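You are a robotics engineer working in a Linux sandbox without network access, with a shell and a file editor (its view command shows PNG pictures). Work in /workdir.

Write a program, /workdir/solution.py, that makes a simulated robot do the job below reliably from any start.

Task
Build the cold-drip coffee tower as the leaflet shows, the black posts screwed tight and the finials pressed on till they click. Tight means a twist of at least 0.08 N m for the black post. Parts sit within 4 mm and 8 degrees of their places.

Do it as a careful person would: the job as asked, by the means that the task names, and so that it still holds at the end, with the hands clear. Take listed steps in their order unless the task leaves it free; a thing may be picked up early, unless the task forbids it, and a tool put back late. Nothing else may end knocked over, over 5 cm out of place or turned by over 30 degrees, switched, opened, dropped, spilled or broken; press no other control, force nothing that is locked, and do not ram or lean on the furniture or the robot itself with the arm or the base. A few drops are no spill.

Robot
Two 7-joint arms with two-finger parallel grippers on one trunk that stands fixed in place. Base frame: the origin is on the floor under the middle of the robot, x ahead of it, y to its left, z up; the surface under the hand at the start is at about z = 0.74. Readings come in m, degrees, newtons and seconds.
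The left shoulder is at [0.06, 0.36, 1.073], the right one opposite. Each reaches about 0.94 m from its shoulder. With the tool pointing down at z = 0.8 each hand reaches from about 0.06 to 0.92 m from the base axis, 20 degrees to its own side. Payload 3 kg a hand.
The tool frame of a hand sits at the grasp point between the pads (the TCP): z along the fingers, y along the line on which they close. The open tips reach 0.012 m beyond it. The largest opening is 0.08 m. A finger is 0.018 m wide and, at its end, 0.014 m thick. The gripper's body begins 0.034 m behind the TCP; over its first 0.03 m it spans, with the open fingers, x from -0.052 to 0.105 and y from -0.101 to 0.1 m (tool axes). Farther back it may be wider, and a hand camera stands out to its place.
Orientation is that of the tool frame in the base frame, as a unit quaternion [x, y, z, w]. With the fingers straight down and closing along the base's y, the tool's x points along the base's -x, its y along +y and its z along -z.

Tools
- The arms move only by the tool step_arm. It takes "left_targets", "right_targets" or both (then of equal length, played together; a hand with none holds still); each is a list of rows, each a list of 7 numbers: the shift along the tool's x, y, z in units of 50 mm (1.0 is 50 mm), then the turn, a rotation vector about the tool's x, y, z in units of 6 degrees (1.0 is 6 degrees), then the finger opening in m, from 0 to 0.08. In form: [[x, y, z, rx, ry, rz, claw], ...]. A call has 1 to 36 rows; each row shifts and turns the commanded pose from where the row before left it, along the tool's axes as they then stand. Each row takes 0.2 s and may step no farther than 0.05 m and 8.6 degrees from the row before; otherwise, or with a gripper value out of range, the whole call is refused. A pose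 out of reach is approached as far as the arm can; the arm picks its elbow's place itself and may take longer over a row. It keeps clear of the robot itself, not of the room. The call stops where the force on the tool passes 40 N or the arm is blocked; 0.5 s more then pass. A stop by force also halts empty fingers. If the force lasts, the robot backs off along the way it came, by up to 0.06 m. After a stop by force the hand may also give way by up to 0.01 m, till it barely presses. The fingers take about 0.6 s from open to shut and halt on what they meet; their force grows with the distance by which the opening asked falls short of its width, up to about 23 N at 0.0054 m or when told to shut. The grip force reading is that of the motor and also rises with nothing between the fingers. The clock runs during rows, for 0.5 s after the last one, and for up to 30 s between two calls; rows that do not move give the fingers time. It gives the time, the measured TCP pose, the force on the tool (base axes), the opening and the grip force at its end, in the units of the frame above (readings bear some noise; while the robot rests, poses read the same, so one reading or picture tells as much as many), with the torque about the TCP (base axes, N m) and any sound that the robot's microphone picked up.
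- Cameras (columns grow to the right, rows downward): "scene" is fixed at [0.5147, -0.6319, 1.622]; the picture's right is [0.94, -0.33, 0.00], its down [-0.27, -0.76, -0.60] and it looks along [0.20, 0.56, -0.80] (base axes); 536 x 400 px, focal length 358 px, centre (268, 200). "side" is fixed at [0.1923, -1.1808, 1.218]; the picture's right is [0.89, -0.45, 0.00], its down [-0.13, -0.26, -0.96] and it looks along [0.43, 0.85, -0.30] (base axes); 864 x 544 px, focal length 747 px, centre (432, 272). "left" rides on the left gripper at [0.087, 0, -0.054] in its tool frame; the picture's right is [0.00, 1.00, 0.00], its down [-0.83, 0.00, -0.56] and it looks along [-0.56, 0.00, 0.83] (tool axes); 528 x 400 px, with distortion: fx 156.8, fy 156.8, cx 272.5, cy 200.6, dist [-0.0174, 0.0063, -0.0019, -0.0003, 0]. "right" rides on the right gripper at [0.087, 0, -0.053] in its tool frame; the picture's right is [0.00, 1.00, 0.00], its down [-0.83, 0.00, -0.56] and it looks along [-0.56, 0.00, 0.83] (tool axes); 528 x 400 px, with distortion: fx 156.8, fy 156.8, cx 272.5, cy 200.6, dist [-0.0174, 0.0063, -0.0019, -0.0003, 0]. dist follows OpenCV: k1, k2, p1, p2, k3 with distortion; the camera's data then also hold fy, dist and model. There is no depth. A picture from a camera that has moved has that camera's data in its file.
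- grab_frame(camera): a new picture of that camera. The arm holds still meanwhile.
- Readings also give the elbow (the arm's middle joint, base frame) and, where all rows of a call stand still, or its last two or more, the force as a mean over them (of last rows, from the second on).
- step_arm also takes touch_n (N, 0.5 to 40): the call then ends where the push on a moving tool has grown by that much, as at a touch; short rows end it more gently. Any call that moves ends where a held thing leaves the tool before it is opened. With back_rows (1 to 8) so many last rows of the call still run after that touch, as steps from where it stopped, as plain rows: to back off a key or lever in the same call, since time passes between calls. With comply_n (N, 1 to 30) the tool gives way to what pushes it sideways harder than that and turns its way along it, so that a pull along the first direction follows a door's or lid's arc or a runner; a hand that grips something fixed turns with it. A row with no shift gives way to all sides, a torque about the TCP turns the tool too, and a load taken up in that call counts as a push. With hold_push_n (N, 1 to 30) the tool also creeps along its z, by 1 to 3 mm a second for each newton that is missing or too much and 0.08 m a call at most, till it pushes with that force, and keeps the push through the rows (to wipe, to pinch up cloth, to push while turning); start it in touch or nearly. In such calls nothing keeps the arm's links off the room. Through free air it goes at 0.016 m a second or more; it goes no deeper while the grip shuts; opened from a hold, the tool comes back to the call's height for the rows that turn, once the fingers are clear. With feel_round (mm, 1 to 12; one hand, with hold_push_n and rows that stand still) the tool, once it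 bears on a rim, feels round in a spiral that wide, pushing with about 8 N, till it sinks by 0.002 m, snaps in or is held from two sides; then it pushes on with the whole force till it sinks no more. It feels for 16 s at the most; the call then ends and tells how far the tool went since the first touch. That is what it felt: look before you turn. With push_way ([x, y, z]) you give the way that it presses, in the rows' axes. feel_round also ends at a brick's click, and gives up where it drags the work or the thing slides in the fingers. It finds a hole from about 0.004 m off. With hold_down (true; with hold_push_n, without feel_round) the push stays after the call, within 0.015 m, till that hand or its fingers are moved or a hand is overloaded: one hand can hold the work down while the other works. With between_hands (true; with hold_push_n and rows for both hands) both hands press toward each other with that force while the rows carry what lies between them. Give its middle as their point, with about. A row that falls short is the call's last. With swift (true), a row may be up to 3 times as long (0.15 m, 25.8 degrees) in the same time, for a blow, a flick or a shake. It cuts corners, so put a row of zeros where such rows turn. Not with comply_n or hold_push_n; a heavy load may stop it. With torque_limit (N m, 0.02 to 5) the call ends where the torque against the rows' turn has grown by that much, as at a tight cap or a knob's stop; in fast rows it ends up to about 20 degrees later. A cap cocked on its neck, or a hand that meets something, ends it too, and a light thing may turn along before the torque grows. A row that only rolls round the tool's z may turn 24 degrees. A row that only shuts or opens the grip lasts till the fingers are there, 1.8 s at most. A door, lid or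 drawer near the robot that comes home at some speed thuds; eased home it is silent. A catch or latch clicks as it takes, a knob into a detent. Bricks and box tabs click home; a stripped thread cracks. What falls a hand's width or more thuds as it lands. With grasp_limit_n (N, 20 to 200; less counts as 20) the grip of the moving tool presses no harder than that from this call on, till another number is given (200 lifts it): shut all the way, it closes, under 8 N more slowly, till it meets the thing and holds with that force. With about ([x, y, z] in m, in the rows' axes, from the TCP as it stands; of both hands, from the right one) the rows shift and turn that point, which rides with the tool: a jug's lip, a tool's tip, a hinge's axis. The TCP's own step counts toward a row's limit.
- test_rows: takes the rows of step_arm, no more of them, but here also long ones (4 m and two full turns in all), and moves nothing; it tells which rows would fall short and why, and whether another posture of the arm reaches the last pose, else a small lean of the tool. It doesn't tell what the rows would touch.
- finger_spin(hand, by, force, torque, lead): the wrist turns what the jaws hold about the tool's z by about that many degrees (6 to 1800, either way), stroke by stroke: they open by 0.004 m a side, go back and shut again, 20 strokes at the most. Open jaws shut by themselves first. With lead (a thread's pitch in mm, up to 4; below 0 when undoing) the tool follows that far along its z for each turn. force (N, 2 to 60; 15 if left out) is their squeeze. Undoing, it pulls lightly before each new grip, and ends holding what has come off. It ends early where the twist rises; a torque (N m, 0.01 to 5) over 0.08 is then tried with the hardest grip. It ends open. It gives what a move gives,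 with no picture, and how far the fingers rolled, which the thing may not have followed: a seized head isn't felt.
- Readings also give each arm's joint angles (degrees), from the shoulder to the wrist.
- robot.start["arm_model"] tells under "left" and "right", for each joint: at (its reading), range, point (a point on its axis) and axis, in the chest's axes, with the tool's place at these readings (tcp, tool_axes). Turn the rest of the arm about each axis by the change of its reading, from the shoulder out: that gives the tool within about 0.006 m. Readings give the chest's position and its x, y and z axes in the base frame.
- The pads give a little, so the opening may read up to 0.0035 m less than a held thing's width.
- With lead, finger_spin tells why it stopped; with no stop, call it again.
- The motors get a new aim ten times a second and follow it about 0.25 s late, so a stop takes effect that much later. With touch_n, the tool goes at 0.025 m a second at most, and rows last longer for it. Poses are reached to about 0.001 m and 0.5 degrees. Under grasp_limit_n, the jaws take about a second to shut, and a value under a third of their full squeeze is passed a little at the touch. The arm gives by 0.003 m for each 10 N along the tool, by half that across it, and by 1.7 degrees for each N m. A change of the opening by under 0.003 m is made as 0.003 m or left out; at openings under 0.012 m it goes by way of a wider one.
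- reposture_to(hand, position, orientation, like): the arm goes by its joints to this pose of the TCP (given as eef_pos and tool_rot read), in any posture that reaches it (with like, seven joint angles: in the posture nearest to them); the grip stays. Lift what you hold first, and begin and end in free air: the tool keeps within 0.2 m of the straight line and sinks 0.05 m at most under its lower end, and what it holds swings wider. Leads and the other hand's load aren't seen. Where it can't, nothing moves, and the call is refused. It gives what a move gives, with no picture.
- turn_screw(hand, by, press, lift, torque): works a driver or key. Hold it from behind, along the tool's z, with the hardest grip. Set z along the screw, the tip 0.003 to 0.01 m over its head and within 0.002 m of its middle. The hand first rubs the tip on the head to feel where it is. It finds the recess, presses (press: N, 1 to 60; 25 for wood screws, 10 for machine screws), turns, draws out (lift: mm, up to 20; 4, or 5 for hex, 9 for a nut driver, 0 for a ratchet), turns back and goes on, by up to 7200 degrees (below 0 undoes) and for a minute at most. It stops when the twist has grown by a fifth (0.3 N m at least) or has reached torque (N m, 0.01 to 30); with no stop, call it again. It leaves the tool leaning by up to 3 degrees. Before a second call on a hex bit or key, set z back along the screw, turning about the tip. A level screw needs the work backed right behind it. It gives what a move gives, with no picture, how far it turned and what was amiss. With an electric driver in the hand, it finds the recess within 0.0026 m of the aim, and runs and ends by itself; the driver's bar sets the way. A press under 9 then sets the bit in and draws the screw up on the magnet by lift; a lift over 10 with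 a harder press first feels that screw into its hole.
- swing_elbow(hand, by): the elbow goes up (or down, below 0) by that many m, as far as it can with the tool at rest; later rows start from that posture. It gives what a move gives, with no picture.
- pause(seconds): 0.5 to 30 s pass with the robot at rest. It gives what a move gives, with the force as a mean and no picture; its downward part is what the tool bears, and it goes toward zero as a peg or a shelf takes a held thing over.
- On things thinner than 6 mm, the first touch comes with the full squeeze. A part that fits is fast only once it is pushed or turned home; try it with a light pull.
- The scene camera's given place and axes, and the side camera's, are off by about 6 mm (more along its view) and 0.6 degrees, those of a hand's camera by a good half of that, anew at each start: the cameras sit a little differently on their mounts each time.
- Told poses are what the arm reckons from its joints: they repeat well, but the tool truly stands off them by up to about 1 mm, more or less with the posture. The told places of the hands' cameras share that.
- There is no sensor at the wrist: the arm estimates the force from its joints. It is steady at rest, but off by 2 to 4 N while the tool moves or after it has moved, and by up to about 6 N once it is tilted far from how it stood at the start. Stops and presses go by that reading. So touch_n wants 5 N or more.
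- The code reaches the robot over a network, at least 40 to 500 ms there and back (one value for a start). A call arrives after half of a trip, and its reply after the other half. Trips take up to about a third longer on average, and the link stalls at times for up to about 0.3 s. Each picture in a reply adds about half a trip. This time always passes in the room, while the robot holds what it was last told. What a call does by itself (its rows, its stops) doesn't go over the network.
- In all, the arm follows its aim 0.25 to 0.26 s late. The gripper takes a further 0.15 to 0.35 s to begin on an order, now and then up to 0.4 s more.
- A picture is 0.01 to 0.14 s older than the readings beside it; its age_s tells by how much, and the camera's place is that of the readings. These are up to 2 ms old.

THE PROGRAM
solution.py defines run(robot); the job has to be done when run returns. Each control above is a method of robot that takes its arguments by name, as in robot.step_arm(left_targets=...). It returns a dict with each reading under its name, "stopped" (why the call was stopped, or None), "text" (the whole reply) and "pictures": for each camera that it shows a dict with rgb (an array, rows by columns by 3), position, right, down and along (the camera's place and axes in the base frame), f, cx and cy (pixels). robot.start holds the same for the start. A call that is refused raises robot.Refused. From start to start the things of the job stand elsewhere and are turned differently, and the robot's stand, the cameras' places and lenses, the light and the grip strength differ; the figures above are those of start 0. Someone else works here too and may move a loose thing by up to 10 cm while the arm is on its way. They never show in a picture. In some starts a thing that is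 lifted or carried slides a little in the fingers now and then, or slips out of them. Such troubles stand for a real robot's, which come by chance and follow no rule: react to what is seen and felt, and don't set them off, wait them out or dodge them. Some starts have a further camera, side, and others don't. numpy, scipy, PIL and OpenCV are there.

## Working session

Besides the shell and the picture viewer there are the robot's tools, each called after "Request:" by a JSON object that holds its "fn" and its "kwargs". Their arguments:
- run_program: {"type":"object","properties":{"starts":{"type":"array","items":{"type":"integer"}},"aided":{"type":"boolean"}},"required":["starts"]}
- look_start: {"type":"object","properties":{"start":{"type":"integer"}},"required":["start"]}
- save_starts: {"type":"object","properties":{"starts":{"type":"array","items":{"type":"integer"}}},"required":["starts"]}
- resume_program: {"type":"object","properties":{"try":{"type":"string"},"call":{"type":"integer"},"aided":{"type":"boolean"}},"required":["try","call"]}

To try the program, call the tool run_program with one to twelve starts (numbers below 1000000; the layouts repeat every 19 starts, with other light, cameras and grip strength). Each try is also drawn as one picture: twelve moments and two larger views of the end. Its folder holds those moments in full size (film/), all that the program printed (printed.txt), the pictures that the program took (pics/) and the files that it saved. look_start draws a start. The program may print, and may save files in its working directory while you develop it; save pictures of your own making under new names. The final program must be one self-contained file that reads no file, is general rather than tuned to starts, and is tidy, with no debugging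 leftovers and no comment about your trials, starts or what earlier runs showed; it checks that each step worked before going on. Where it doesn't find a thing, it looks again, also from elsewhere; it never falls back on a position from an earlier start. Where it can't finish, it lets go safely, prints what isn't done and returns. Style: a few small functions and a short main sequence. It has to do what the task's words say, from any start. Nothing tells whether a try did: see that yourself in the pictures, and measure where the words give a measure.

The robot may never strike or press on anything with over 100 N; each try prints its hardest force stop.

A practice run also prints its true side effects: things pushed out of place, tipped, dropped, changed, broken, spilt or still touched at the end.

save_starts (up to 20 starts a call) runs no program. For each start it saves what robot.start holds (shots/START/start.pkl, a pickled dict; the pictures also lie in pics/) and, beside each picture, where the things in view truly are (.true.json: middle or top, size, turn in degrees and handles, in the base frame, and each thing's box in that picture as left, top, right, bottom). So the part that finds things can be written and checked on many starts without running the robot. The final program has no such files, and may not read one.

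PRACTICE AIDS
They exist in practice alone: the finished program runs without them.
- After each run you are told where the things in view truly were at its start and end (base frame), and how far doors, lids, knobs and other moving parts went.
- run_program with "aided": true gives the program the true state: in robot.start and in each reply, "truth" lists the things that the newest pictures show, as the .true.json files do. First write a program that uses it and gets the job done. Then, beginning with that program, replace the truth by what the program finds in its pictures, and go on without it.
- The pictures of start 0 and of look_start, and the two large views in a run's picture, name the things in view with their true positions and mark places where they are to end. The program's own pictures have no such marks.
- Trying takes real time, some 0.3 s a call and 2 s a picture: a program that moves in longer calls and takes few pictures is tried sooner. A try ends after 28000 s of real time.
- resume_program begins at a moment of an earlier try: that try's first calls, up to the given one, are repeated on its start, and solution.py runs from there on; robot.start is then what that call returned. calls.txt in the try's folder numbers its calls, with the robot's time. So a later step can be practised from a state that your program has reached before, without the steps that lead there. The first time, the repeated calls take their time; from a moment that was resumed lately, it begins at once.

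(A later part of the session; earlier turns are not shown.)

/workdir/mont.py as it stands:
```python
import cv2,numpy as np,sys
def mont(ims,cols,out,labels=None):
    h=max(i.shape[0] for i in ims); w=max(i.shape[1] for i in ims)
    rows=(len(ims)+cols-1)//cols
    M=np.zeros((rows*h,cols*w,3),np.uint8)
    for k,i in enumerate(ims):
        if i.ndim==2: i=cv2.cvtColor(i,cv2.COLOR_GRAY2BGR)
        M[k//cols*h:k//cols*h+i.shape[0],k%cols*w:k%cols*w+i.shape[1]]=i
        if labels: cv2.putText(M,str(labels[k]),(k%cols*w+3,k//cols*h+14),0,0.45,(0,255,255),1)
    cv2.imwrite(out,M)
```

```bash
cd /workdir; grep -v '^   #' runs/021_start196/log.txt | grep -n finial | head -50
```

```text
16:      finial [ 663.6 -278.8  740. ] 0 
17:      finial [ 619. -159.  740.] 0 
18:      finial [ 695.5 -213.7  740. ] 0 err [0.5 0.3 0. ] tilt 0
136:===== #315 901s plan finial cost 0.06 right take [ 619. -159.  756.] yaw 40 pitch 0 put [737.8   1.6 987. ] yaw 27 pitch 0
137:#318 910s take finial pic 76 sup 0.85 moved [1.3 0.2 0. ] [0. 0. 0.] 
138:Trying again: the finial has slipped in the fingers.
139:#331 931s guess finial pic 79 sup 0.78 moved [0. 0. 0.] [0. 0. 0.] lean 91
140:#335 940s found finial pic 81 sup 0.55 moved [  6.8   7.7 -11.3] [ 37.3 -83.8 -37.6] 
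141:===== #335 940s plan finial cost 0.06 right take [ 565.9 -199.   756. ] yaw 20 pitch 0 put [737.8   1.6 987. ] yaw 27 pitch 0
142:#337 945s take finial pic 82 sup 0.60 moved [ 0.2 -0.2  0. ] [0. 0. 0.] 
143:Trying again: the finial has not come between the fingers.
144:#350 964s guess finial pic 85 sup 0.70 moved [0. 0. 0.] [0. 0. 0.] 
145:#354 973s found finial pic 87 sup 0.57 moved [ 2.1  1.6 -1.7] [-0.1 -0.2 -0. ] 
146:===== #354 973s plan finial cost 0.06 right take [ 565.5 -197.6  756. ] yaw 0 pitch 0 put [737.8   1.6 987. ] yaw 27 pitch 0
147:#356 977s take finial pic 88 sup 0.60 moved [-0.8  0.6  0. ] [ 0.  0. -0.] 
148:Trying again: the finial has not come between the fingers.
149:#372 1001s guess finial pic 91 sup 0.78 moved [0. 0. 0.] [0. 0. 0.] lean 92
150:#376 1011s found finial pic 93 sup 0.51 moved [  4.1   8.2 -11.9] [ 37.7 -86.2 -36.6] 
151:===== #376 1011s plan finial cost 0.07 right take [ 562.9 -194.7  756. ] yaw 40 pitch 0 put [737.8   1.6 987. ] yaw 27 pitch 0
152:#378 1017s take finial pic 94 sup 0.59 moved [ 3.5 -1.   0. ] [0. 0. 0.] 
153:#384 1028s held finial pic 95 sup 0.65 moved [ 0.1 -0.2 -1. ] [-0. -0.  0.] 
155:#386 1031s down finial f [-0.1 -2.1  1.8] open 18.7 height 8.1
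156:#388 1033s held finial pic 96 sup 0.66 moved [ 0.  -0.1 -0.3] [ 0. -0.  0.] 
158:#390 1036s down finial f [-1.2 -0.3 -2.5] open 18.7 height 7.9
159:#392 1038s held finial pic 97 sup 0.73 moved [ 0.   0.  -0.5] [ 0. -0. -0.] 
161:#394 1042s down finial f [ 0.6 -0.9 -0.6] open 18.7 height 7.3
162:#396 1044s held finial pic 98 sup 0.68 moved [0.  0.  0.6] [ 0. -0.  0.] 
164:#398 1047s down finial f [ 0.4 -2.1  1. ] open 18.7 height 7.8
165:#400 1049s held finial pic 99 sup 0.67 moved [-0.   0.  -0.3] [ 0. -0.  0.] 
167:#402 1052s down finial f [ 0.7 -1.5  1. ] open 18.7 height 7.6
168:#404 1054s held finial pic 100 sup 0.68 moved [ 0.  -0.  -0.1] [ 0. -0. -0.] 
170:#406 1057s down finial f [-1.3 -3.   1. ] open 18.7 height 7.4
171:#408 1059s held finial pic 101 sup 0.61 moved [-0.   0.1 -0. ] [ 0. -0.  0.] 
173:#410 1062s down finial f [-1.2 -0.4  0. ] open 18.7 height 7.4
174:#412 1064s held finial pic 102 sup 0.65 moved [ 0.1 -0.1  0.5] [ 0. -0.  0.] 
176:#414 1067s down finial f [-1.2 -0.4 -0.6] open 18.7 height 8.0
177:Trying again: the finial does not go into its place.
178:#427 1093s guess finial pic 105 sup 0.68 moved [0. 0. 0.] [0. 0. 0.] lean 90
179:#431 1102s found finial pic 107 sup 0.57 moved [-6.7 -5.3 -9.6] [-107.3  -35.   106.2] 
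180:===== #431 1102s plan finial cost 0.07 right take [ 565.9 -196.7  756. ] yaw 40 pitch 0 put [738.6   0.5 987. ] yaw 27 pitch 0
181:#433 1107s take finial pic 108 sup 0.56 moved [ 0.4 -0.5  0. ] [ 0.  0. -0.] 
182:#439 1118s held finial pic 109 sup 0.53 moved [ 0.  -0.1 -0.6] [-0.  0.  0.] 
184:#441 1121s down finial f [ 0.1 -2.3 -0.1] open 18.7 height 8.5
185:#443 1123s held finial pic 110 sup 0.50 moved [ 0.  -0.1  0.1] [ 0. -0.  0.] 
187:#445 1126s down finial f [-0.9 -3.9 -0.1] open 18.7 height 8.5
188:#447 1128s held finial pic 111 sup 0.53 moved [-0.   0.  -0.4] [-0.  0. -0.] 
190:#449 1131s down finial f [-0.3 -2.5 -0.4] open 18.7 height 8.2
191:#451 1134s held finial pic 112 sup 0.56 moved [ 0.1 -0.1  0.8] [ 0. -0. -0.] 
193:#453 1137s down finial f [-0.3 -1.9 -1.1] open 18.7 height 9.0
194:#455 1138s held finial pic 113 sup 0.56 moved [-0.  -0.  -0.5] [-0.  0. -0.] 
```

```bash
cd /workdir; grep -v '^   #' runs/021_start196/log.txt | sed -n 194,240p | cut -c1-170; cat t30.py; cat dv.py | head -120
```

```text
#455 1138s held finial pic 113 sup 0.56 moved [-0.  -0.  -0.5] [-0.  0. -0.] 
#455 1138s tower base pic 113 sup 0.53 moved [-0.1 -0.3  0. ] [ 0.   0.  -0.1] err [ 0.3 -0.5 -0. ] tilt 0 yaw -0.4
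#457 1141s down finial f [-0.4 -0.5 -0.5] open 18.7 height 8.5
#459 1143s held finial pic 114 sup 0.54 moved [-0.   0.1 -0.1] [-0.  0.  0.] 
#459 1143s tower base pic 114 sup 0.51 moved [0.  0.1 0. ] [0.  0.  0.1] err [ 0.3 -0.4 -0. ] tilt 0 yaw -0.3
#461 1146s down finial f [-0.8 -2.1 -1.7] open 18.7 height 8.3
#463 1148s held finial pic 115 sup 0.53 moved [ 0.  -0.1  0.3] [-0.  0. -0.] 
#463 1148s tower base pic 115 sup 0.52 moved [ 0.1 -0.   0. ] [ 0.  0. -0.] err [ 0.4 -0.4 -0. ] tilt 0 yaw -0.3
#465 1151s down finial f [-0.7 -2.7  0.9] open 18.7 height 8.7
#467 1153s held finial pic 116 sup 0.54 moved [-0.   0.1 -0. ] [-0.  0. -0.] 
#467 1153s tower base pic 116 sup 0.53 moved [-0.2  0.1  0. ] [0. 0. 0.] err [ 0.2 -0.3 -0. ] tilt 0 yaw -0.3
#469 1156s down finial f [-0.9 -2.6 -0.1] open 18.7 height 8.2
Trying again: the finial does not go into its place.
#485 1188s guess finial pic 119 sup 0.79 moved [0. 0. 0.] [0. 0. 0.] lean 93
#489 1199s found finial pic 121 sup 0.53 moved [13.8 11.1  0.6] [-169.    -0.3   -5.5] lean 91
===== #489 1199s plan finial cost 0.08 right take [ 695.5 -213.7  756. ] yaw -30 pitch 0 put [738.4   0.5 987. ] yaw 27 pitch 0
#491 1204s take finial pic 122 sup 0.79 moved [ 0.3 -0.8  0. ] [0. 0. 0.] err [ 0.8 -0.5  0. ] tilt 0
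#497 1217s held finial pic 123 sup 0.96 moved [ 0.2 -0.2  1.3] [-0. -0. -0.] err [0.9 0.1 0.5] tilt 0
#497 1217s tower base pic 123 sup 0.52 moved [ 0.2 -0.3  0. ] [ 0.   0.  -0.1] err [ 0.4 -0.5 -0. ] tilt 0 yaw -0.4
#499 1220s down finial f [ 0.3 -0.4  0.9] open 18.7 height 2.1
#503 1224s tower base pic 124 sup 0.61 moved [0.1 0.3 0. ] [0. 0. 0.] err [ 0.5 -0.2 -0. ] tilt 0 yaw -0.3
#503 1224s check finial pic 124 sup 0.85 moved [0.7 0.  0.4] [0. 0. 0.] err [ 1.4  0.5 -0.6] tilt 0
#507 1232s pressed snap f [ 1.1 -2.   2.6] open 0.0 height 0.5
===== #508 1233s plan finial cost 0.79 right take [ 663.6 -278.8  756. ] yaw 40 pitch 0 put [628.    6.9 987. ] yaw 37 pitch 0
#511 1237s take finial pic 125 sup 0.87 moved [1.4 0.1 0. ] [0. 0. 0.] 
#517 1250s held finial pic 126 sup 0.98 moved [-0.1  0.1  0.2] [-0.  0. -0.] 
#517 1250s tower base pic 126 sup 0.67 moved [-0.7 -0.1  0. ] [ 0.   0.  -0.1] err [-0.2 -0.3 -0. ] tilt 0 yaw -0.4
#519 1253s down finial f [ 0.4 -2.1 -0.7] open 18.3 height 1.1
#523 1257s tower base pic 127 sup 0.66 moved [0.9 0.  0. ] [ 0.   0.  -0.3] err [ 0.7 -0.2 -0. ] tilt 0 yaw -0.7
#523 1257s check finial pic 127 sup 0.77 moved [0.5 0.8 0.3] [0. 0. 0.] 
#527 1265s pressed snap f [-0.3 -3.   0.6] open 0.0 height 0.4
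===== #528 1266s plan finial cost inf None
===== #528 1266s aside finial cost 4.88 left take [ 564.6 -198.7  756.4] yaw -144 pitch 42 put [ 687.4 -214.6  756.6] yaw -44 pitch 25
#531 1280s take finial pic 128 sup 0.58 moved [-1.8 -0.4  0. ] [-0. -0. -0.] lean 91
#537 1292s held finial pic 129 sup 0.49 moved [-0.4  0.5 -5. ] [0. 0. 0.] lean 24
#539 1296s down finial f [-1.6  1.6  5.8] open 18.9 height -2.5
Trying again: the finial has to be looked at anew.
#552 1318s guess finial pic 132 sup 0.70 moved [0. 0. 0.] [0. 0. 0.] lean 179
#556 1329s found finial pic 134 sup 0.75 moved [ 0.1 -0.1  0.6] [-1.1 -1.5 -0. ] lean 178
===== #556 1329s plan finial cost inf None
===== #556 1329s aside finial cost 0.08 right take [ 689.4 -217.2  757.5] yaw 50 pitch 2 put [ 689.6 -217.   757.3] yaw 50 pitch 2
#558 1341s take finial pic 135 sup 0.75 moved [-0.2 -0.6  0. ] [-0.2  0.3 -8. ] lean 178
#564 1351s held finial pic 136 sup 0.74 moved [ 0.5  0.2 -0.2] [-0.1 -0.   0. ] lean 179
#566 1355s down finial f [-0.1 -2.2 -0.6] open 18.5 height 0.2
Trying again: the finial has to be looked at anew.
#576 1370s guess finial pic 139 sup 0.68 moved [0. 0. 0.] [0. 0. 0.] lean 179
#580 1380s found finial pic 141 sup 0.71 moved [ 0.3  0.5 -0.4] [-0.4 -0.9 -0. ] lean 178
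from dv import *
import sys
# show fits: args run:pic[:tag[:which]] ...
ims=[]; C={}
for a in sys.argv[1:]:
    r,n,*t=a.split(':'); R=C.setdefault(r,Rec(r.replace('_','_start'))); im=R.show(int(n),t[0] if t else None,int(t[1]) if len(t)>1 else 4,size=320); cv2.putText(im,r,(4,310),0,.5,(255,255,0),1); ims.append(im)
sheet(ims,'a',min(5,len(ims)))
from sol import *
from mont import mont
import pickle,time
np.set_printoptions(precision=2,suppress=True,linewidth=170)
STARTS=(19,20,21,22,23,24,25,29,30,32)
NAME={'tower base':'base','three-armed shelf':'shelf','brass finial':'finial','ceramic filter':'filter','sprinkler plate':'sprinkler','flask lid':'lid','drip needle':'needle','small carafe':'carafe','grounds cup':'cup','water flask':'flask','black post':'black post','brass post':'brass post'}
def load(s): return pickle.load(open(f'runs/008_start{s}/d1.pkl','rb'))
def tpose(t):
    p=np.array([*t['centre'][:2],t['foot_top_z'][0]]); k=NAME[t['name']]
    if k=='shelf': p-=0.016*heading(t['yaw']+90)
    return upright(p,t['yaw']+90)
def view(c,fix=None):
    return View(c,told_camera(c)@(fix or Pose([0,0,0])),Pose(*c['tool']),c['open'])
def overlay(v,items,half=None,z=5,gain=1.0,cam=None,size=400):
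    cam=cam or v.camera
    uvs=[]
    for shape,pose in items:
        o=shape.outline(pose.inverse().apply(cam.p)); uvs.append(v.project(pose.apply(o.points),cam))
    uv=np.vstack(uvs); c=(uv.min(0)+uv.max(0))/2; half=half or np.ptp(uv,axis=0).max()/2+8
    z=size/2/half
    M=np.array([[z,0,size/2-z*c[0]],[0,z,size/2-z*c[1]]])
    im=cv2.warpAffine(np.clip(np.clip(v.rgb[...,::-1],0,9)**0.8*200*gain,0,255).astype(np.uint8),M,(size,size),flags=cv2.INTER_CUBIC)
    for (u,w),s in zip(uv,v.sees(uv)): cv2.circle(im,(int(round((u*z+M[0,2])*8)),int(round((w*z+M[1,2])*8))),8,(0,255,0) if s else (0,0,255),-1,cv2.LINE_AA,3)
    return im
CAMPLAY=np.array([3*MM,3*MM,4*MM,.5,.5,.5])
def calib(p,T,side):
    vs=[view(c) for k,c in p.items() if k[:2]=='c'+side]
    t=[t for t in T if t['name']=='tower base'][0] if side=='R' else sorted([t for t in T if t['name']=='three-armed shelf'],key=lambda t:t['centre'][0])[0]
    f=fit(SHAPES[NAME[t['name']]],tpose(t),vs,[5*MM,5*MM,.3*MM,0,0,3],(8,6,4,3,2,2,2),CAMPLAY)
    return f,tpose(t),vs,SHAPES[NAME[t['name']]]
class Rec:
    def __init__(s,run):
        import glob
        s.R=pickle.load(open(glob.glob(f'runs/{run}*/rec.pkl')[-1],'rb')); s.pics=s.R['pics']
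        s.fits=[(f[0],f[1],f[2],Pose(*f[3]),Pose(*f[4]),f[5]) for f in s.R['fits'] if len(f)==6]
    def pic(s,n): return dict(s.pics[n],rgb=cv2.imdecode(s.pics[n]['rgb'],1))
    def view(s,n,mount=None):
        c=s.pic(n); return View(c,told_camera(c)@mount if mount else Pose(*c['camera']) if 'camera' in c else told_camera(c)@Pose(*c['mount']),Pose(*c['tool']),c['open'])
    def show(s,n,tag=None,which=4,**kw):
        f=[f for f in s.fits if f[0]==n and tag in(None,f[1])][0]
        im=overlay(s.view(n),[(shape_of(f[2],f[which]),f[which])],**kw)
        cv2.putText(im,'%d %s %.2f'%(n,f[1],f[5]),(4,16),0,.55,(255,255,0),2); return im
def sheet(ims,name,cols=5):
    ims=list(ims); ims+=[ims[0]*0]*(-len(ims)%cols)
    cv2.imwrite(f'pics/{name}.png',np.vstack([np.hstack(ims[i:i+cols]) for i in range(0,len(ims),cols)]))
```

```bash
cd /workdir; cat src/d_search.py
```

```text
# ---------------------------------------------------------------- searching

CELL = 0.002
RACK = 0.012
LEVELS = TABLE + np.array([0, RACK, DISC.height])
COUNTS = {'base': 1, 'shelf': 2, 'brass post': 3, 'black post': 3, 'needle': 1, 'lid': 1, 'finial': 3,
          'flask': 1, 'carafe': 1, 'cup': 1, 'sprinkler': 1, 'filter': 1}
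CORES = {'base': 0.084, 'shelf': 0.04, 'black post': 0.012, 'brass post': 0.012, 'needle': 0.02, 'lid': 0.028,
         'finial': 0.01, 'flask': 0.034, 'carafe': 0.036, 'cup': 0.027, 'sprinkler': 0.027, 'filter': 0.019}
RACKED = ('black post', 'brass post', 'needle')

# What gives a part away: (feature, height over the table, inner radius, outer radius, weight).
SIGNS = {
    'base': [('wood', 16, 0, 78, 0.8), ('rim', 16, 81, 86, 0.4)],
    'shelf': [('wood', 10, 28, 37, 0.9), ('wood', 10, 0, 14, -0.8), ('rim', 10, 23, 27, 0.3)],
    'black post': [('black', z, 0, 4, 0.35) for z in (50, 88, 115)] + [('black', 88, 20, 24, -0.6)],
    'brass post': [('brass', z, 0, 4, 0.35) for z in (30, 60, 88)],
    'needle': [('brass', 127, 0, 6, 0.9), ('brass', 88, 0, 6, -0.3), ('wood', 10, 10, 16, 0.4)],
    'lid': [('wood', 16, 8, 24, 0.8), ('wood', 16, 38, 42, -1.0), ('rim', 16, 26, 30, 0.4)],
    'finial': [('brass', 10, 0, 6, 1.1), ('brass', 10, 20, 26, -1.0), ('wood', 10, 18, 26, -0.6)],
    'flask': [('rim', 97, 23, 27, 0.8), ('rim', 72, 33, 37, 0.6)],
    'carafe': [('rim', 88, 21, 25, 0.8), ('rim', 54, 35, 39, 0.6)],
    'cup': [('rim', 60, 26, 30, 1.0), ('rim', 10, 20, 25, 0.4)],
    'sprinkler': [('rim', 16, 22, 30, 1.4), ('wood', 16, 0, 24, -1.0)],
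    'filter': [('rim', 5, 18, 22, 0.9), ('rim', 46, 4, 8, 0.7), ('wood', 5, 0, 18, -1.0)],
}
FALLEN_SIGNS = {
    'black post': [('black', 10, 0, 5, 0.6), ('black', 10, 0, 50, 3.0)],
    'brass post': [('brass', 10, 0, 5, 0.6), ('brass', 10, 0, 40, 3.0)],
    'needle': [('brass', 9, 0, 6, 1.0)],
    'finial': [('brass', 10, 0, 6, 1.0)],
}


def ramp(value, low, high):
    return np.clip((value - low) / (high - low), 0, 1)


def likeness(rgb, feature):
    """How much the pixels look like wood, brass, black plastic, bare table or, with its direction, a rim."""
    red, green, blue = cv2.split(rgb)
    if feature == 'rim':
        light = np.log(cv2.GaussianBlur((red + green + blue) / 3, (0, 0), 0.7) + 0.1)
        slope = cv2.Sobel(light, -1, 0, 1, scale=1 / 8) + 1j * cv2.Sobel(light, -1, 1, 0, scale=1 / 8)
        return slope ** 2 / (np.abs(slope) ** 2 + 0.02 ** 2)
    if feature == 'black':
        return ramp(red, 0.3, 0.17)
    warmth, gold = (red - green) / (red + 0.05), (green - blue) / (red + 0.05)
    if feature == 'table':
        return ramp(red, 0.5, 0.7) * ramp(np.abs(warmth), 0.12, 0.07)
    brass = ramp(gold, 0.2, 0.34) * ramp(warmth, -0.02, 0.04)
    return brass if feature == 'brass' else ramp(warmth, 0.07, 0.14) * (1 - brass)


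class Map:
    """What the views show on level planes over a rectangle of the table."""

    def __init__(self, views, low, high):
        self.views, self.layers = views, {}
        self.grid = np.stack(np.meshgrid(np.arange(low[0], high[0], CELL), np.arange(low[1], high[1], CELL),
                                         [0.0], indexing='ij'), -1)[:, :, 0].astype(np.float32)

    def layer(self, feature, height):
        """The mean of a feature over the views, of which the nearest count most."""
        if (feature, height) not in self.layers:
            points, weights, total = self.grid[::4, ::4] + UP * (TABLE + height * MM), 1e-3, 0
            for view in self.views:
                nearness = (0.3 / np.linalg.norm(points - view.camera.p, axis=2)) ** 6
                fine = cv2.resize(np.dstack([view.project(points), nearness]).astype(np.float32), None, fx=4, fy=4)
                fine = np.roll(fine, (-1, -1), (0, 1))[:self.grid.shape[0], :self.grid.shape[1]]
                weight = view.sees(fine[..., :2]) * fine[..., 2]
                weights, total = weights + weight, total + weight * likeness(sample(view.rgb, fine[..., :2]), feature)
            self.layers[feature, height] = total / weights
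        return self.layers[feature, height]

    def score(self, signs):
        total = 0
        for feature, height, inner, outer, weight in signs:
            span = np.arange(-math.ceil(outer * MM / CELL), math.ceil(outer * MM / CELL) + 1) * CELL / MM
            offsets = span[:, None] + 1j * span
            ring = (np.abs(offsets) >= inner) & (np.abs(offsets) <= outer)
            kernel = ring * (np.exp(-2j * np.angle(offsets)) if feature == 'rim' else 1) / ring.sum()
            total = total + weight * signal.fftconvolve(self.layer(feature, height), kernel, 'same').real
        return total

    def lying_score(self, kind):
        """How well each place shows a lying part, by its colour or else by its outline."""
        if kind in FALLEN_SIGNS:
            return self.score(FALLEN_SIGNS[kind])
        spots, centre = self.grid[::2, ::2], self.grid.mean((0, 1))
        scores = [scan(FALLEN[kind], resting(kind, at_height(centre, TABLE), yaw, LYING[kind]), self.views,
                       spots.reshape(-1, 3) - centre) for yaw in range(0, 360, 10)]
        return cv2.resize(np.max(scores, 0).reshape(spots.shape[:2]), self.grid.shape[1::-1])

    def peaks(self, score, allowed, count, apart=0.01):
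        """The places with the best scores, and these scores."""
        score = np.where(allowed, score, 0)
        tops = np.argwhere((score == ndimage.maximum_filter(score, 2 * round(apart / CELL) + 1)) & (score > 0.15))
        tops = sorted(map(tuple, tops), key=lambda top: -score[top])[:count]
        return [(self.grid[top].astype(float), float(score[top])) for top in tops]

    def table_edges(self):
        """The table's front edge and its right and left ends."""
        labels, _ = ndimage.label(ndimage.binary_opening(self.layer('table', 0) > 0.4, iterations=4))
        top = labels == np.argmax(np.bincount(labels[labels > 0]))
        rows, columns = np.flatnonzero(top.sum(1) * CELL > 0.3), np.flatnonzero(top.sum(0) * CELL > 0.12)
        return self.grid[rows[0], 0, 0], self.grid[0, columns[0], 1], self.grid[0, columns[-1], 1]


def nearest_views(views, point, count):
    seeing = [view for view in views if view.sees(view.project(point))]
    return sorted(seeing, key=lambda view: np.linalg.norm(view.camera.p - point))[:count]


def measure(kind, place, views, reach=0.006):
    """Fits a part that stands near this place."""
    views = nearest_views(views, place, 4)
    yaws = {'base': range(0, 120, 5), 'shelf': range(0, 120, 6)}.get(kind, [0])
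    play = [0.003, 0.003, 0, 0, 0, 3 * (kind in THREEFOLD)]
    if kind == 'base':
        place, reach = locate(DISC, [Pose(place)], grid(0.012, 0.002), views, play[:5] + [0]).pose.p, 0
        yaws = [max(yaws, key=lambda yaw: fit(STUDS, upright(place, yaw), views, np.zeros(6), [2]).support)]
    return locate(SHAPES[kind], [upright(place, yaw) for yaw in yaws], grid(reach, 0.002), views, play)


def unclaimed(chart, kind, others, edges):
    """Where on the map a part could be, given the other parts (kind, pose) and the table's edges."""
    x, y = chart.grid[..., 0], chart.grid[..., 1]
    allowed = (x > edges[0] - 0.03) & (x < edges[0] + 0.52) & (y > edges[1] + 0.01)
    for other, pose in others:
        allowed &= np.hypot(x - pose.p[0], y - pose.p[1]) > CORES[other] + CORES[kind]
    return allowed


def search(chart, kind, count, others, edges):
    """The poses of up to count standing parts of a kind, the best first."""
    candidates, found = [], []
    for place, score in chart.peaks(chart.score(SIGNS[kind]), unclaimed(chart, kind, others, edges), count + 3):
        result = measure(kind, at_height(place, TABLE + RACK * (kind in RACKED)), chart.views, 0.01)
        if result.support > FAINTLY and score > 0.45:
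            candidates.append((score + 2 * result.support, result.pose))
    for _, pose in sorted(candidates, key=lambda candidate: -candidate[0]):
        if all(gap(pose.p, other.p) > 2 * CORES[kind] for other in found):
            found.append(pose)
    return found[:count]


def search_leaflet(views, near):
    """The leaflet's pose, if it is to be seen."""
    result = locate(Leaflet(), [upright(near, yaw) for yaw in range(-18, 19, 3)], grid(0.2, 0.004),
                    nearest_views(views, near + UP * 0.05, 5), [0.003, 0.003, 0, 0, 0, 2])
    note('leaflet', '', result.support, result.pose.p * 1e3, result.pose.yaw)
    return result.pose if result.support > FAINTLY else None


def doubtful(kind, pose):
    """Whether a pose is sunk into the table or, for the two discs, which look much the same from both sides,
    fits only at a height where nothing bears them."""
    if kind in ('sprinkler', 'lid') and not 8 < pose.lean < 172:
        return np.abs(LEVELS + SHAPES[kind].height / 2 - middle(kind, pose)[2]).min() > 0.0023
    return underside(kind, pose) < TABLE - 0.004


def any_pose(kind, place, views, reach, guess=None):
    """The best fit of a part near this place: standing, lying, leaning or upside down, on the table or on
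    something low. With a guess at its pose, the search is finer."""
    place, sway = at_height(place, TABLE), 0.5 if SHAPES[kind].height > 0.05 else 3
    flat = grid(reach, max(0.0015, reach / 10))
    raised = np.vstack([flat + UP * z for z in LEVELS - TABLE])

    def best(poses, shifts, tilts):
        result = locate(shape_of(kind, poses[0]), poses, shifts, views, [0.002, 0.002, 0.002, *tilts, 3])
        return result._replace(support=result.support * 0.7) if doubtful(kind, result.pose) else result
    results = [best([upright(place, yaw) for yaw in (range(0, 120, 6) if kind == 'shelf' else [0])], raised, (sway, sway))]
    if kind in LYING:
        slants = (-12, -6, 0, 6, 12) if guess and kind in RACKED else (0,)
        results.append(best([resting(kind, place, yaw, LYING[kind] + slant) for yaw in range(0, 360, 8)
                             for slant in slants], raised, (0, 4)))
    if kind in UPENDED:
        results.append(best([resting(kind, place, 0, 180)], raised, (sway, sway)))
    leaners = [best([guess], grid(0.003, 0.0015), (2, 2))] if guess else []
    if kind not in RACKED + THREEFOLD:
        leaners.append(best([resting(kind, place, yaw, lean) for yaw in range(0, 360, 20) for lean in (10, 18, 26)],
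                            flat, (3, 3)))
    return reduce(likelier, leaners, best_fit(results))


def settled(kind, pose):
    """The pose, made to rest squarely on the table, a holder or the base where it nearly does."""
    if pose.lean < 5 and kind != 'needle':
        pose = upright(pose.p, pose.yaw)
    low = underside(kind, pose)
    level = min(LEVELS, key=lambda level: abs(level - low))
    return pose.shifted(UP * (level - low)) if abs(level - low) < 0.003 or low < TABLE else pose


def is_new(kind, pose, others):
    """Whether this is not just one of the other parts (kind, pose)."""
    return all(np.linalg.norm(middle(*other) - middle(kind, pose)) > 0.014 for other in others)


def search_fallen(chart, kind, others, edges, views):
    """Yields fits for a part that may have come to rest in any way, the best first."""
    allowed = unclaimed(chart, 'finial', [other for other in others if other[0] == kind != 'shelf'], edges)
    allowed &= np.abs(chart.grid[..., 0] - edges[0] - 0.24) < 0.23
    scores = [chart.score(SIGNS[kind])] + ([chart.lying_score(kind)] if kind in LYING else [])
    places = [place for score in scores for place, _ in chart.peaks(score, allowed, 6, 0.02)]
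    reach = 0.06 if kind == 'needle' else 0.03 if kind in RACKED else 0.015
    results = [any_pose(kind, place, nearest_views(views, place, 3), reach) for place in places]
    for result in sorted(results, key=lambda result: -result.support):
        if result.support > FAINTLY and is_new(kind, result.pose, others):
            others = others + [(kind, result.pose)]
            yield result
```

```bash
cd /workdir; python t30.py 021_196:79 021_196:81 021_196:82 021_196:87 021_196:93 021_196:95 021_196:109 021_196:121 021_196:128 021_196:129 021_196:134 021_196:135 021_196:136 021_196:123 021_196:122
```

```text
(no output)
```

View /workdir/pics/a.png

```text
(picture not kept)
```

```bash
cd /workdir; cat src/b_shapes.py; cat src/c_vision.py
```

```text
# ---------------------------------------------------------------- shapes
# A shape yields the points of its outline and their tangents as seen from an eye, in its own axes:
# the origin is in the middle of its underside, and z points up.

POST_CIRCLE = 0.064
CORNERS = (0, 120, 240)
Outline = namedtuple('Outline', 'points tangents dark_line')


def joined(outlines):
    return Outline(*(np.concatenate(column) for column in zip(*outlines)))


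def circle(radius, z, dark_line=False):
    angle = np.linspace(0, 2 * np.pi, int(np.clip(radius * 2600, 20, 120)), endpoint=False)
    c, s = np.cos(angle), np.sin(angle)
    return Outline(np.c_[radius * c, radius * s, 0 * c + z], np.c_[-s, c, 0 * c],
                   np.full(len(c), dark_line))


def line(start, end, dark_line):
    points = np.linspace(start, end, round(math.dist(start, end) / 12)) * MM
    return Outline(points, np.gradient(points, axis=0) / (12 * MM), np.full(len(points), dark_line))


def chosen(outline, keep):
    return Outline(*(column[keep] for column in outline))


class Turned:
    """A solid of revolution: its profile (radius, height) from the bottom up, and its visible rings."""

    def __init__(self, profile, rings=(), glass=False):
        self.profile = np.array(profile, float) * MM
        self.rings = np.array(rings, float).reshape(-1, 2) * MM
        self.glass = glass
        self.radius, self.height = self.profile.max(0)

    def outline(self, eye):
        rings = [circle(r, z, self.glass) for r, z in self.rings]
        if self.glass:
            return joined(rings)
        whole = joined(rings + self.silhouette(eye))
        return chosen(whole, ~self.hides(whole.points, eye))

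    def silhouette(self, eye):
        corners = np.vstack([[0, self.profile[0, 1]], self.profile, [0, self.height]])
        sides = np.diff(corners, axis=0)
        normals = sides[:, ::-1] * [1, -1] / np.linalg.norm(sides, axis=1, keepdims=True)
        pieces = []
        for (r, z), below, above in zip(self.profile, normals, normals[1:]):
            if below[0] * above[1] > below[1] * above[0]:
                rim = circle(r, z)
                sight = np.c_[rim.points[:, :2] @ eye[:2] / r - r, eye[2] - rim.points[:, 2]]
                pieces.append(chosen(rim, (sight @ below) * (sight @ above) < 0))
        for start, side, (out, up) in zip(corners, sides, normals):
            count = int(np.linalg.norm(side) / 0.002)
            cosine = (start[0] - up * (eye[2] - start[1]) / out) / math.hypot(*eye[:2]) if out > 0.1 else 9
            if count and abs(cosine) < 1:
                run = start + np.outer((np.arange(count) + 0.5) / count, side)
                for sign in (-1, 1):
                    way = heading(bearing(eye) + sign * math.degrees(math.acos(cosine)))
                    pieces.append(Outline(np.outer(run[:, 0], way) + np.outer(run[:, 1], UP),
                                          np.tile(side[0] * way + side[1] * UP, (count, 1)),
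                                          np.zeros(count, bool)))
        return pieces

    def hides(self, points, eye):
        """Which of the points the solid covers."""
        hidden = np.zeros(len(points), bool)
        ray = eye - points
        nearest = -np.sum(points[:, :2] * ray[:, :2], 1) / (np.sum(ray[:, :2] ** 2, 1) + 1e-12)
        rise = np.where(np.abs(ray[:, 2]) < 1e-9, 1e-9, ray[:, 2])
        for (r0, z0), (r1, z1) in zip(self.profile, self.profile[1:]):
            if z1 - z0 > MM:
                ends = (np.array([[z0 + 0.0003], [z1 - 0.0003]]) - points[:, 2]) / rise
                first, last = np.maximum(ends.min(0), 0), np.minimum(ends.max(0), 1)
                spot = points + np.clip(nearest, first, last)[:, None] * ray
                hidden |= (first < last) & (np.hypot(spot[:, 0], spot[:, 1]) < min(r0, r1) - 0.0003)
        return hidden

    def hulls(self):
        """Point sets whose convex hulls cover the solid."""
        rims = [circle(r, z).points for r, z in self.profile]
        return [np.vstack(pair) for pair in zip(rims, rims[1:])]


class Shelf:
    """A ring with three arms, each with a hole at its end."""
    glass = False
    radius, height, hub, bore, arm, eyelet = 0.0768, 0.010, 0.040, 0.0248, 0.0126, 0.005

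    def __init__(self):
        ring = circle(self.hub, 0)
        angles = np.degrees(np.arctan2(ring.points[:, 1], ring.points[:, 0]))
        edges = [chosen(ring, np.abs(wrap(angles, 120)) > 33)]
        end = circle(self.arm, 0)
        arm = [chosen(end, end.points[:, 0] > 0)]
        for sign in (-1, 1):
            run = np.arange(-0.016, 0, 0.002)
            arm.append(Outline(np.c_[run, 0 * run + sign * self.arm, 0 * run],
                               np.tile([-sign, 0.0, 0.0], (len(run), 1)), np.zeros(len(run), bool)))
        holes = [circle(self.bore, self.height)]
        for corner in CORNERS:
            place = upright(POST_CIRCLE * heading(corner), corner)
            edges.append(moved(joined(arm), place))
            holes.append(moved(circle(self.eyelet, self.height), place))
        self.edge, self.holes = joined(edges), joined(holes)

    def outline(self, eye):
        outward = np.cross(self.edge.tangents, UP)
        far = np.sum(outward * (eye - self.edge.points), 1) < 0
        points = self.edge.points + np.outer(far, UP) * self.height
        return joined([self.edge._replace(points=points), self.holes])

    def hides(self, points, eye):
        share = (self.height / 2 - points[:, 2]) / (eye[2] - points[:, 2])
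        spot = points + share[:, None] * (eye - points)
        radius = np.hypot(spot[:, 0], spot[:, 1])
        aside = radius * np.abs(np.sin(np.radians(wrap(np.degrees(np.arctan2(spot[:, 1], spot[:, 0])), 120))))
        solid = (radius < self.hub + 0.004) | (aside < self.arm + 0.003) & (radius < self.radius + 0.003)
        return (share > 0) & solid

    def hulls(self):
        feet = [circle(self.hub, 0).points]
        for corner in CORNERS:
            end = circle(self.arm, 0).points
            feet.append(np.vstack([end, end + POST_CIRCLE * heading(corner)]))
        return [np.vstack([foot, foot + UP * self.height]) for foot in feet]


class Leaflet:
    """The edges, ruled lines and round picture of the sheet that leans back behind the parts."""
    height, depth, width = 0.257, 0.148, 0.42

    def outline(self, _):
        rules = [line((5, y, 0), (187, y, 0), False) for y in (-210, 210)]
        rules += [line((x, y, 0), (187, y, 0), True) for x, y in ((100, -120), (12, -39), (100, 41), (12, 121))]
        rules += [line((x, -200, 0), (x, 200, 0), x > 5) for x in (5, 100, 187)]
        return moved(joined(rules + [moved(circle(0.034, 0), Pose([0.05, -0.119, 0]))]), leaning([0, 0, 0], 0, -60))


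class Group:
    """Shapes at fixed poses to each other, and others that only cover them."""
    glass = False

    def __init__(self, members, covers=()):
        self.members, self.covers = members, list(covers)
        self.height = max(pose.p[2] + shape.height for shape, pose in members)

    def outline(self, eye):
        outlines = [moved(shape.outline(pose.inverse().apply(eye)), pose) for shape, pose in self.members]
        whole = joined(outlines)
        owner = np.repeat(np.arange(len(outlines)), [len(outline.points) for outline in outlines])
        seen = np.ones(len(owner), bool)
        for number, (shape, pose) in enumerate(self.members + self.covers):
            if not shape.glass:
                back = pose.inverse()
                seen &= (owner == number) | ~shape.hides(back.apply(whole.points), back.apply(eye))
        return chosen(whole, seen)


def moved(outline, pose):
    return Outline(pose.apply(outline.points), outline.tangents @ pose.R.T, outline.dark_line)


def on_corners(shape, z):
    return [(shape, Pose(POST_CIRCLE * heading(corner) + UP * z)) for corner in CORNERS]


DISC = Turned([(83.7, 0), (83.7, 17), (80.7, 20)])
STUD = Turned([(2.7, 0), (2.7, 11), (1.8, 12)])
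STUDS = Group(on_corners(STUD, DISC.height))
SHAPES = {
    'base': Group([(DISC, Pose([0, 0, 0]))] + STUDS.members),
    'shelf': Shelf(),
    'black post': Turned([(7.9, 0), (7.9, 104), (4.1, 104), (4.1, 126.7), (2.8, 128)]),
    'brass post': Turned([(7.9, 0), (7.9, 86), (4, 86), (4, 104.8), (2.8, 106)]),
    'finial': Turned([(9.7, 0), (9.7, 15.3), (4.6, 20.5)], rings=[(4.9, 0)]),
    'filter': Turned([(20, 0), (20, 6), (2.4, 6), (2.4, 37.5), (6, 37.5), (6, 47.5), (4.5, 49)]),
    'sprinkler': Turned([(24, 0), (24, 5), (28.6, 5), (28.6, 15)], rings=[(23.8, 15)]),
    'lid': Turned([(21, 0), (21, 5), (28, 5), (28, 15), (27, 16)], rings=[(4.5, 15)]),
    'needle': Turned([(1, 0), (3.8, 12), (3.8, 107), (9, 107), (9, 121), (7, 123)]),
    'carafe': Turned([(38, 0), (38, 54), (24, 70), (24, 88)], rings=[(22.8, 88.7), (37.2, 53.7)], glass=True),
    'cup': Turned([(24.2, 0), (24.2, 14), (29, 14), (29, 60)], rings=[(27.8, 60.6)], glass=True),
    'flask': Turned([(24.2, 0), (24.2, 14), (36, 14), (36, 71), (26, 80), (26, 96)],
                    rings=[(24.8, 96.7), (35, 71.2)], glass=True),
}
FALLEN = dict(SHAPES, **{kind: Turned(shape.profile / MM, shape.profile[[0, -1]] / MM)
                         for kind, shape in SHAPES.items() if shape.glass})
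LYING = {'black post': 90, 'brass post': 90, 'finial': 90, 'carafe': 90, 'cup': 90, 'flask': 90,
         'sprinkler': 90, 'lid': 90, 'filter': 108, 'needle': 86}
# What can stand upside down, and from what lean it goes on onto its side or its foot.
UPENDED = {'cup': 115, 'finial': 110, 'sprinkler': 97, 'lid': 97}
THREEFOLD = ('base', 'shelf')


def standing(pose):
    return pose.lean < 35


def upended(pose):
    return pose.lean > 150


def shape_of(kind, pose):
    """Standing glass shows by its rims, and fallen glass by its walls."""
    return (SHAPES if standing(pose) else FALLEN)[kind]


def middle(kind, pose):
    return pose.apply(UP * SHAPES[kind].height / 2)


def top_end(kind, pose):
    return pose.apply(UP * SHAPES[kind].height)


def hulls_of(kind, pose):
    return [pose.apply(hull) for hull in (DISC if kind == 'base' else SHAPES[kind]).hulls()]


def underside(kind, pose):
    return np.vstack(hulls_of(kind, pose))[:, 2].min()


def resting(kind, place, yaw, lean):
    """The pose in which a part touches the level of this place, with its middle over it."""
    pose = leaning([0, 0, 0], yaw, lean)
    return pose.shifted(place - at_height(middle(kind, pose), underside(kind, pose)))


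# ---------------------------------------------------------------- pictures and fitting

Fit = namedtuple('Fit', 'pose support camera')
FAINTLY, CLEARLY, SURELY = 0.35, 0.42, 0.49


def sample(image, uv):
    flat = uv.reshape(-1, uv.shape[-2], 2).astype(np.float32)
    values = cv2.remap(image, flat, None, cv2.INTER_LINEAR, borderMode=cv2.BORDER_REPLICATE)
    return values.reshape(uv.shape[:-1] + image.shape[2:])


def told_camera(picture):
    return Pose(picture['position'], np.array([picture['right'], picture['down'], picture['along']]).T)


def finger_hulls(opening):
    """Point sets, in the tool's axes, that enclose the fingers."""
    hulls = []
    for side in (-1, 1):
        for levels in (((0.0125, 0.0095, 0, 0.014), (-0.010, 0.0100, 0, 0.016)),
                       ((-0.010, 0.0100, 0, 0.016), (-0.045, 0.0125, 0, 0.028))):
            hulls.append(np.array([(x, side * (opening / 2 + y), z) for z, half, *span in levels
                                   for x in (-half, half) for y in span]))
    return hulls


class View:
    """A hand camera's picture, balanced so that the table is grey, with the gripper masked out."""

    def __init__(self, picture, camera, tool, opening):
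        self.picture, self.camera, self.tool = picture, camera, tool
        rgb = picture['rgb'].astype(np.float32)
        self.free = np.zeros(rgb.shape[:2], np.uint8)
        self.free[2:int(0.8 * len(rgb)), 2:-2] = 1
        self.cover([tool.apply(hull) for hull in finger_hulls(opening)])
        pixels = rgb[::3, ::3][self.free[::3, ::3] > 0]
        light = pixels.mean(1)
        plain = pixels[(light > np.percentile(light, 50)) & (np.ptp(pixels, axis=1) < 0.25 * light)]
        self.white = np.median(plain if len(plain) > 200 else pixels, 0).clip(20)

    @property
    def rgb(self):
        return self.picture['rgb'].astype(np.float32) / self.white

    @cached_property
    def tones(self):
        """Brightness and two colour differences, in proportion to the light."""
        red, green, blue = cv2.split(self.rgb ** 2)
        return cv2.merge([(red + green + blue) / 3, 1.3 * (red - blue), 1.3 * (green - blue)])

    @cached_property
    def grain(self):
        """The direction of the edges at each pixel, as a vector at twice the angle."""
        smooth = cv2.GaussianBlur(self.tones, (0, 0), 0.7)
        slope = cv2.Sobel(smooth, -1, 1, 0, scale=1 / 8) + 1j * cv2.Sobel(smooth, -1, 0, 1, scale=1 / 8)
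        level = np.sqrt(cv2.GaussianBlur(self.tones[..., 0], (0, 0), 2.5) + 0.003)
        doubled = np.sum(slope ** 2, 2) / (np.sum(np.abs(slope) ** 2, 2) + (0.05 * level * (level + 0.12)) ** 2)
        return cv2.GaussianBlur(cv2.merge([doubled.real, doubled.imag]), (0, 0), 0.6) * self.free[..., None]

    def cover(self, hulls):
        """Masks what lies behind the convex hulls of these point sets."""
        for hull in hulls:
            corners = cv2.convexHull(np.round(self.project(hull).clip(-5000, 5000)).astype(np.int32))
            cv2.fillConvexPoly(self.free, corners, 0)
            cv2.polylines(self.free, [corners], True, 0, 3)

    def project(self, points, camera=None):
        camera, lens = camera or self.camera, self.picture
        local = (points - camera.p) @ camera.R
        depth = np.maximum(local[..., 2], 1e-3)
        x, y = (local[..., 0] / depth).clip(-4, 4), (local[..., 1] / depth).clip(-4, 4)
        k1, k2, p1, p2, k3 = lens.get('dist', np.zeros(5))
        r = np.minimum(x * x + y * y, 5)
        gain = 1 + r * (k1 + r * (k2 + r * k3))
        u = x * gain + 2 * p1 * x * y + p2 * (r + 2 * x * x)
        v = y * gain + 2 * p2 * x * y + p1 * (r + 2 * y * y)
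        return np.stack([u * lens['f'] + lens['cx'], v * lens.get('fy', lens['f']) + lens['cy']], -1)

    def sees(self, uv):
        u = np.clip(uv[..., 0] + 0.5, 0, self.free.shape[1] - 1).astype(int)
        v = np.clip(uv[..., 1] + 0.5, 0, self.free.shape[0] - 1).astype(int)
        return self.free[v, u] > 0

    def edges(self, uv, normals, dark_line, reach):
        """For each point, the offset along its normal of the best edge within reach, and its strength."""
        steps = np.arange(-reach - 2.5, reach + 2.6, 0.5)
        across = uv[:, None] + steps[:, None] * normals[:, None]
        along = (normals[:, ::-1] * [1, -1])[:, None]
        tones = sum(sample(self.tones, across + shift * along) for shift in (-1, 0, 1)) / 3
        slope = np.linalg.norm(ndimage.gaussian_filter1d(tones, 1.4, axis=1, order=1), axis=2) * 2
        trough = ndimage.gaussian_filter1d(tones[..., 0], 2.2, axis=1, order=2) * 8
        level = np.sqrt(ndimage.gaussian_filter1d(tones[..., 0], 5, axis=1) + 0.003)
        level *= 2 * (level + 0.12)
        strength = np.where(dark_line[:, None], trough, slope)
        left, middle, right = strength[:, :-2], strength[:, 1:-1], strength[:, 2:]
        peaks = (middle >= left) & (middle > right) & (np.abs(steps[1:-1]) <= reach)
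        contrast = np.where(peaks & self.sees(across[:, 1:-1]), middle / level[:, 1:-1], 0).clip(0)
        best = np.argmax(np.sqrt(contrast) * np.exp(-0.7 * (steps[1:-1] / reach) ** 2), 1)
        pick = np.arange(len(uv)), best
        bend = np.minimum(left[pick] - 2 * middle[pick] + right[pick], -1e-9)
        return steps[1:-1][best] + np.clip(0.25 * (left[pick] - right[pick]) / bend, -0.5, 0.5), contrast[pick]


Trace = namedtuple('Trace', 'points uv normals dark_line say')


def trace(shape, pose, view, camera):
    """The outline's points that the camera sees. say weighs them so that all directions count alike."""
    outline = shape.outline(pose.inverse().apply(camera.p))
    uv = view.project(pose.apply(outline.points), camera)
    seen = view.sees(uv)
    outline, uv = chosen(outline, seen), uv[seen]
    normals = (view.project(pose.apply(outline.points + 1e-4 * outline.tangents), camera) - uv)[:, ::-1] * [1, -1]
    normals /= np.linalg.norm(normals, axis=1, keepdims=True) + 1e-12
    say = np.sum(normals @ np.linalg.inv(normals.T @ normals + np.eye(2)) * normals, 1)
    return Trace(outline.points, uv, normals, outline.dark_line, say * len(uv) / (say.sum() + 1e-9))


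def fit(shape, pose, views, play, reaches=(3, 2, 2), pivot=None, camera_play=np.zeros(6)):
    """Moves a shape onto its edges in the views.

    play tells how far the pose may be off, along and about the level axes of a pivot (0 locks an axis),
    and camera_play the same for the camera's mount. support is the share of the outline that was found.
    """
    pivot = pivot or upright(pose.apply(UP * shape.height / 2), pose.yaw)
    on_pivot, scale = pivot.inverse() @ pose, np.r_[play, camera_play]
    loose = np.flatnonzero(scale)
    state, support = np.zeros(len(loose)), 0.0

    def placed(values):
        change = np.zeros(12)
        change[loose] = values * scale[loose]
        return pivot.nudged(change[:6]) @ on_pivot, Pose([0, 0, 0]).nudged(change[6:])

    def misses(values, traces):
        now, mount = placed(values)
        return np.concatenate([np.sum((view.project(now.apply(t.points), view.camera @ mount) - t.uv) * t.normals, 1)
                               for view, t in traces])

    for reach in reaches:
        now, mount = placed(state)
        traces = [(view, t) for view in views if len((t := trace(shape, now, view, view.camera @ mount)).uv) > 9]
        if not traces:
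            return Fit(now, 0.0, mount)
        offset, contrast = np.hstack([view.edges(t.uv, t.normals, t.dark_line, reach) for view, t in traces])
        weight = np.clip((contrast - 0.02) / 0.06, 0, 1)
        slope = np.array([misses(state + 1e-3 * axis, traces) / 1e-3 for axis in np.eye(len(loose))])
        slope, step = slope.reshape(len(loose), len(offset)).T, np.zeros(len(loose))
        for tolerance in np.geomspace(reach, 0.2 * reach, 6):
            trust = weight / (1 + ((slope @ step - offset) / tolerance) ** 2) ** 2
            step = np.linalg.solve(slope.T * trust @ slope + np.eye(len(loose)), slope.T * trust @ offset - state)
        state = state + step
        support = np.average(weight * np.exp(-0.5 * ((slope @ step - offset) / 0.7) ** 2),
                             weights=np.concatenate([t.say for _, t in traces]))
    now, mount = placed(state)
    return Fit(now, float(support), mount)


def scan(shape, pose, views, shifts):
    """For each shift of the pose, how well the outline runs along edges in the views."""
    total, count = np.zeros(len(shifts)), 1
    for view in views:
        whole = trace(shape, pose, view, view.camera)
        points, _, normals, _, say = (column[::1 + len(column) // 120] for column in whole)
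        if len(points):
            grain = sample(view.grain, view.project(pose.apply(points) + shifts[:, None]))
            doubled = say * (normals @ [1, 1j]) ** 2
            total += grain[..., 0] @ doubled.real + grain[..., 1] @ doubled.imag
            count += say.sum()
    return total / count


def best_fit(results):
    return max(results, key=lambda result: result.support)


def likelier(expected, other):
    """The fit at the expected place, unless the other one is clearly better."""
    return other if other.support > max(CLEARLY, expected.support + 0.15) else expected


def locate(shape, poses, shifts, views, play, pivot=None):
    """The best of a few fits that begin at the likeliest of these poses and shifts."""
    scores = np.array([scan(shape, pose, views, shifts) for pose in poses])
    results = []
    for _ in range(3):
        which, where = np.unravel_index(np.argmax(scores), scores.shape)
        results.append(fit(shape, poses[which].shifted(shifts[where]), views, play, pivot=pivot))
        scores[which, np.linalg.norm(shifts - shifts[where], axis=1) < 0.003] = -1
    return best_fit(results)
```

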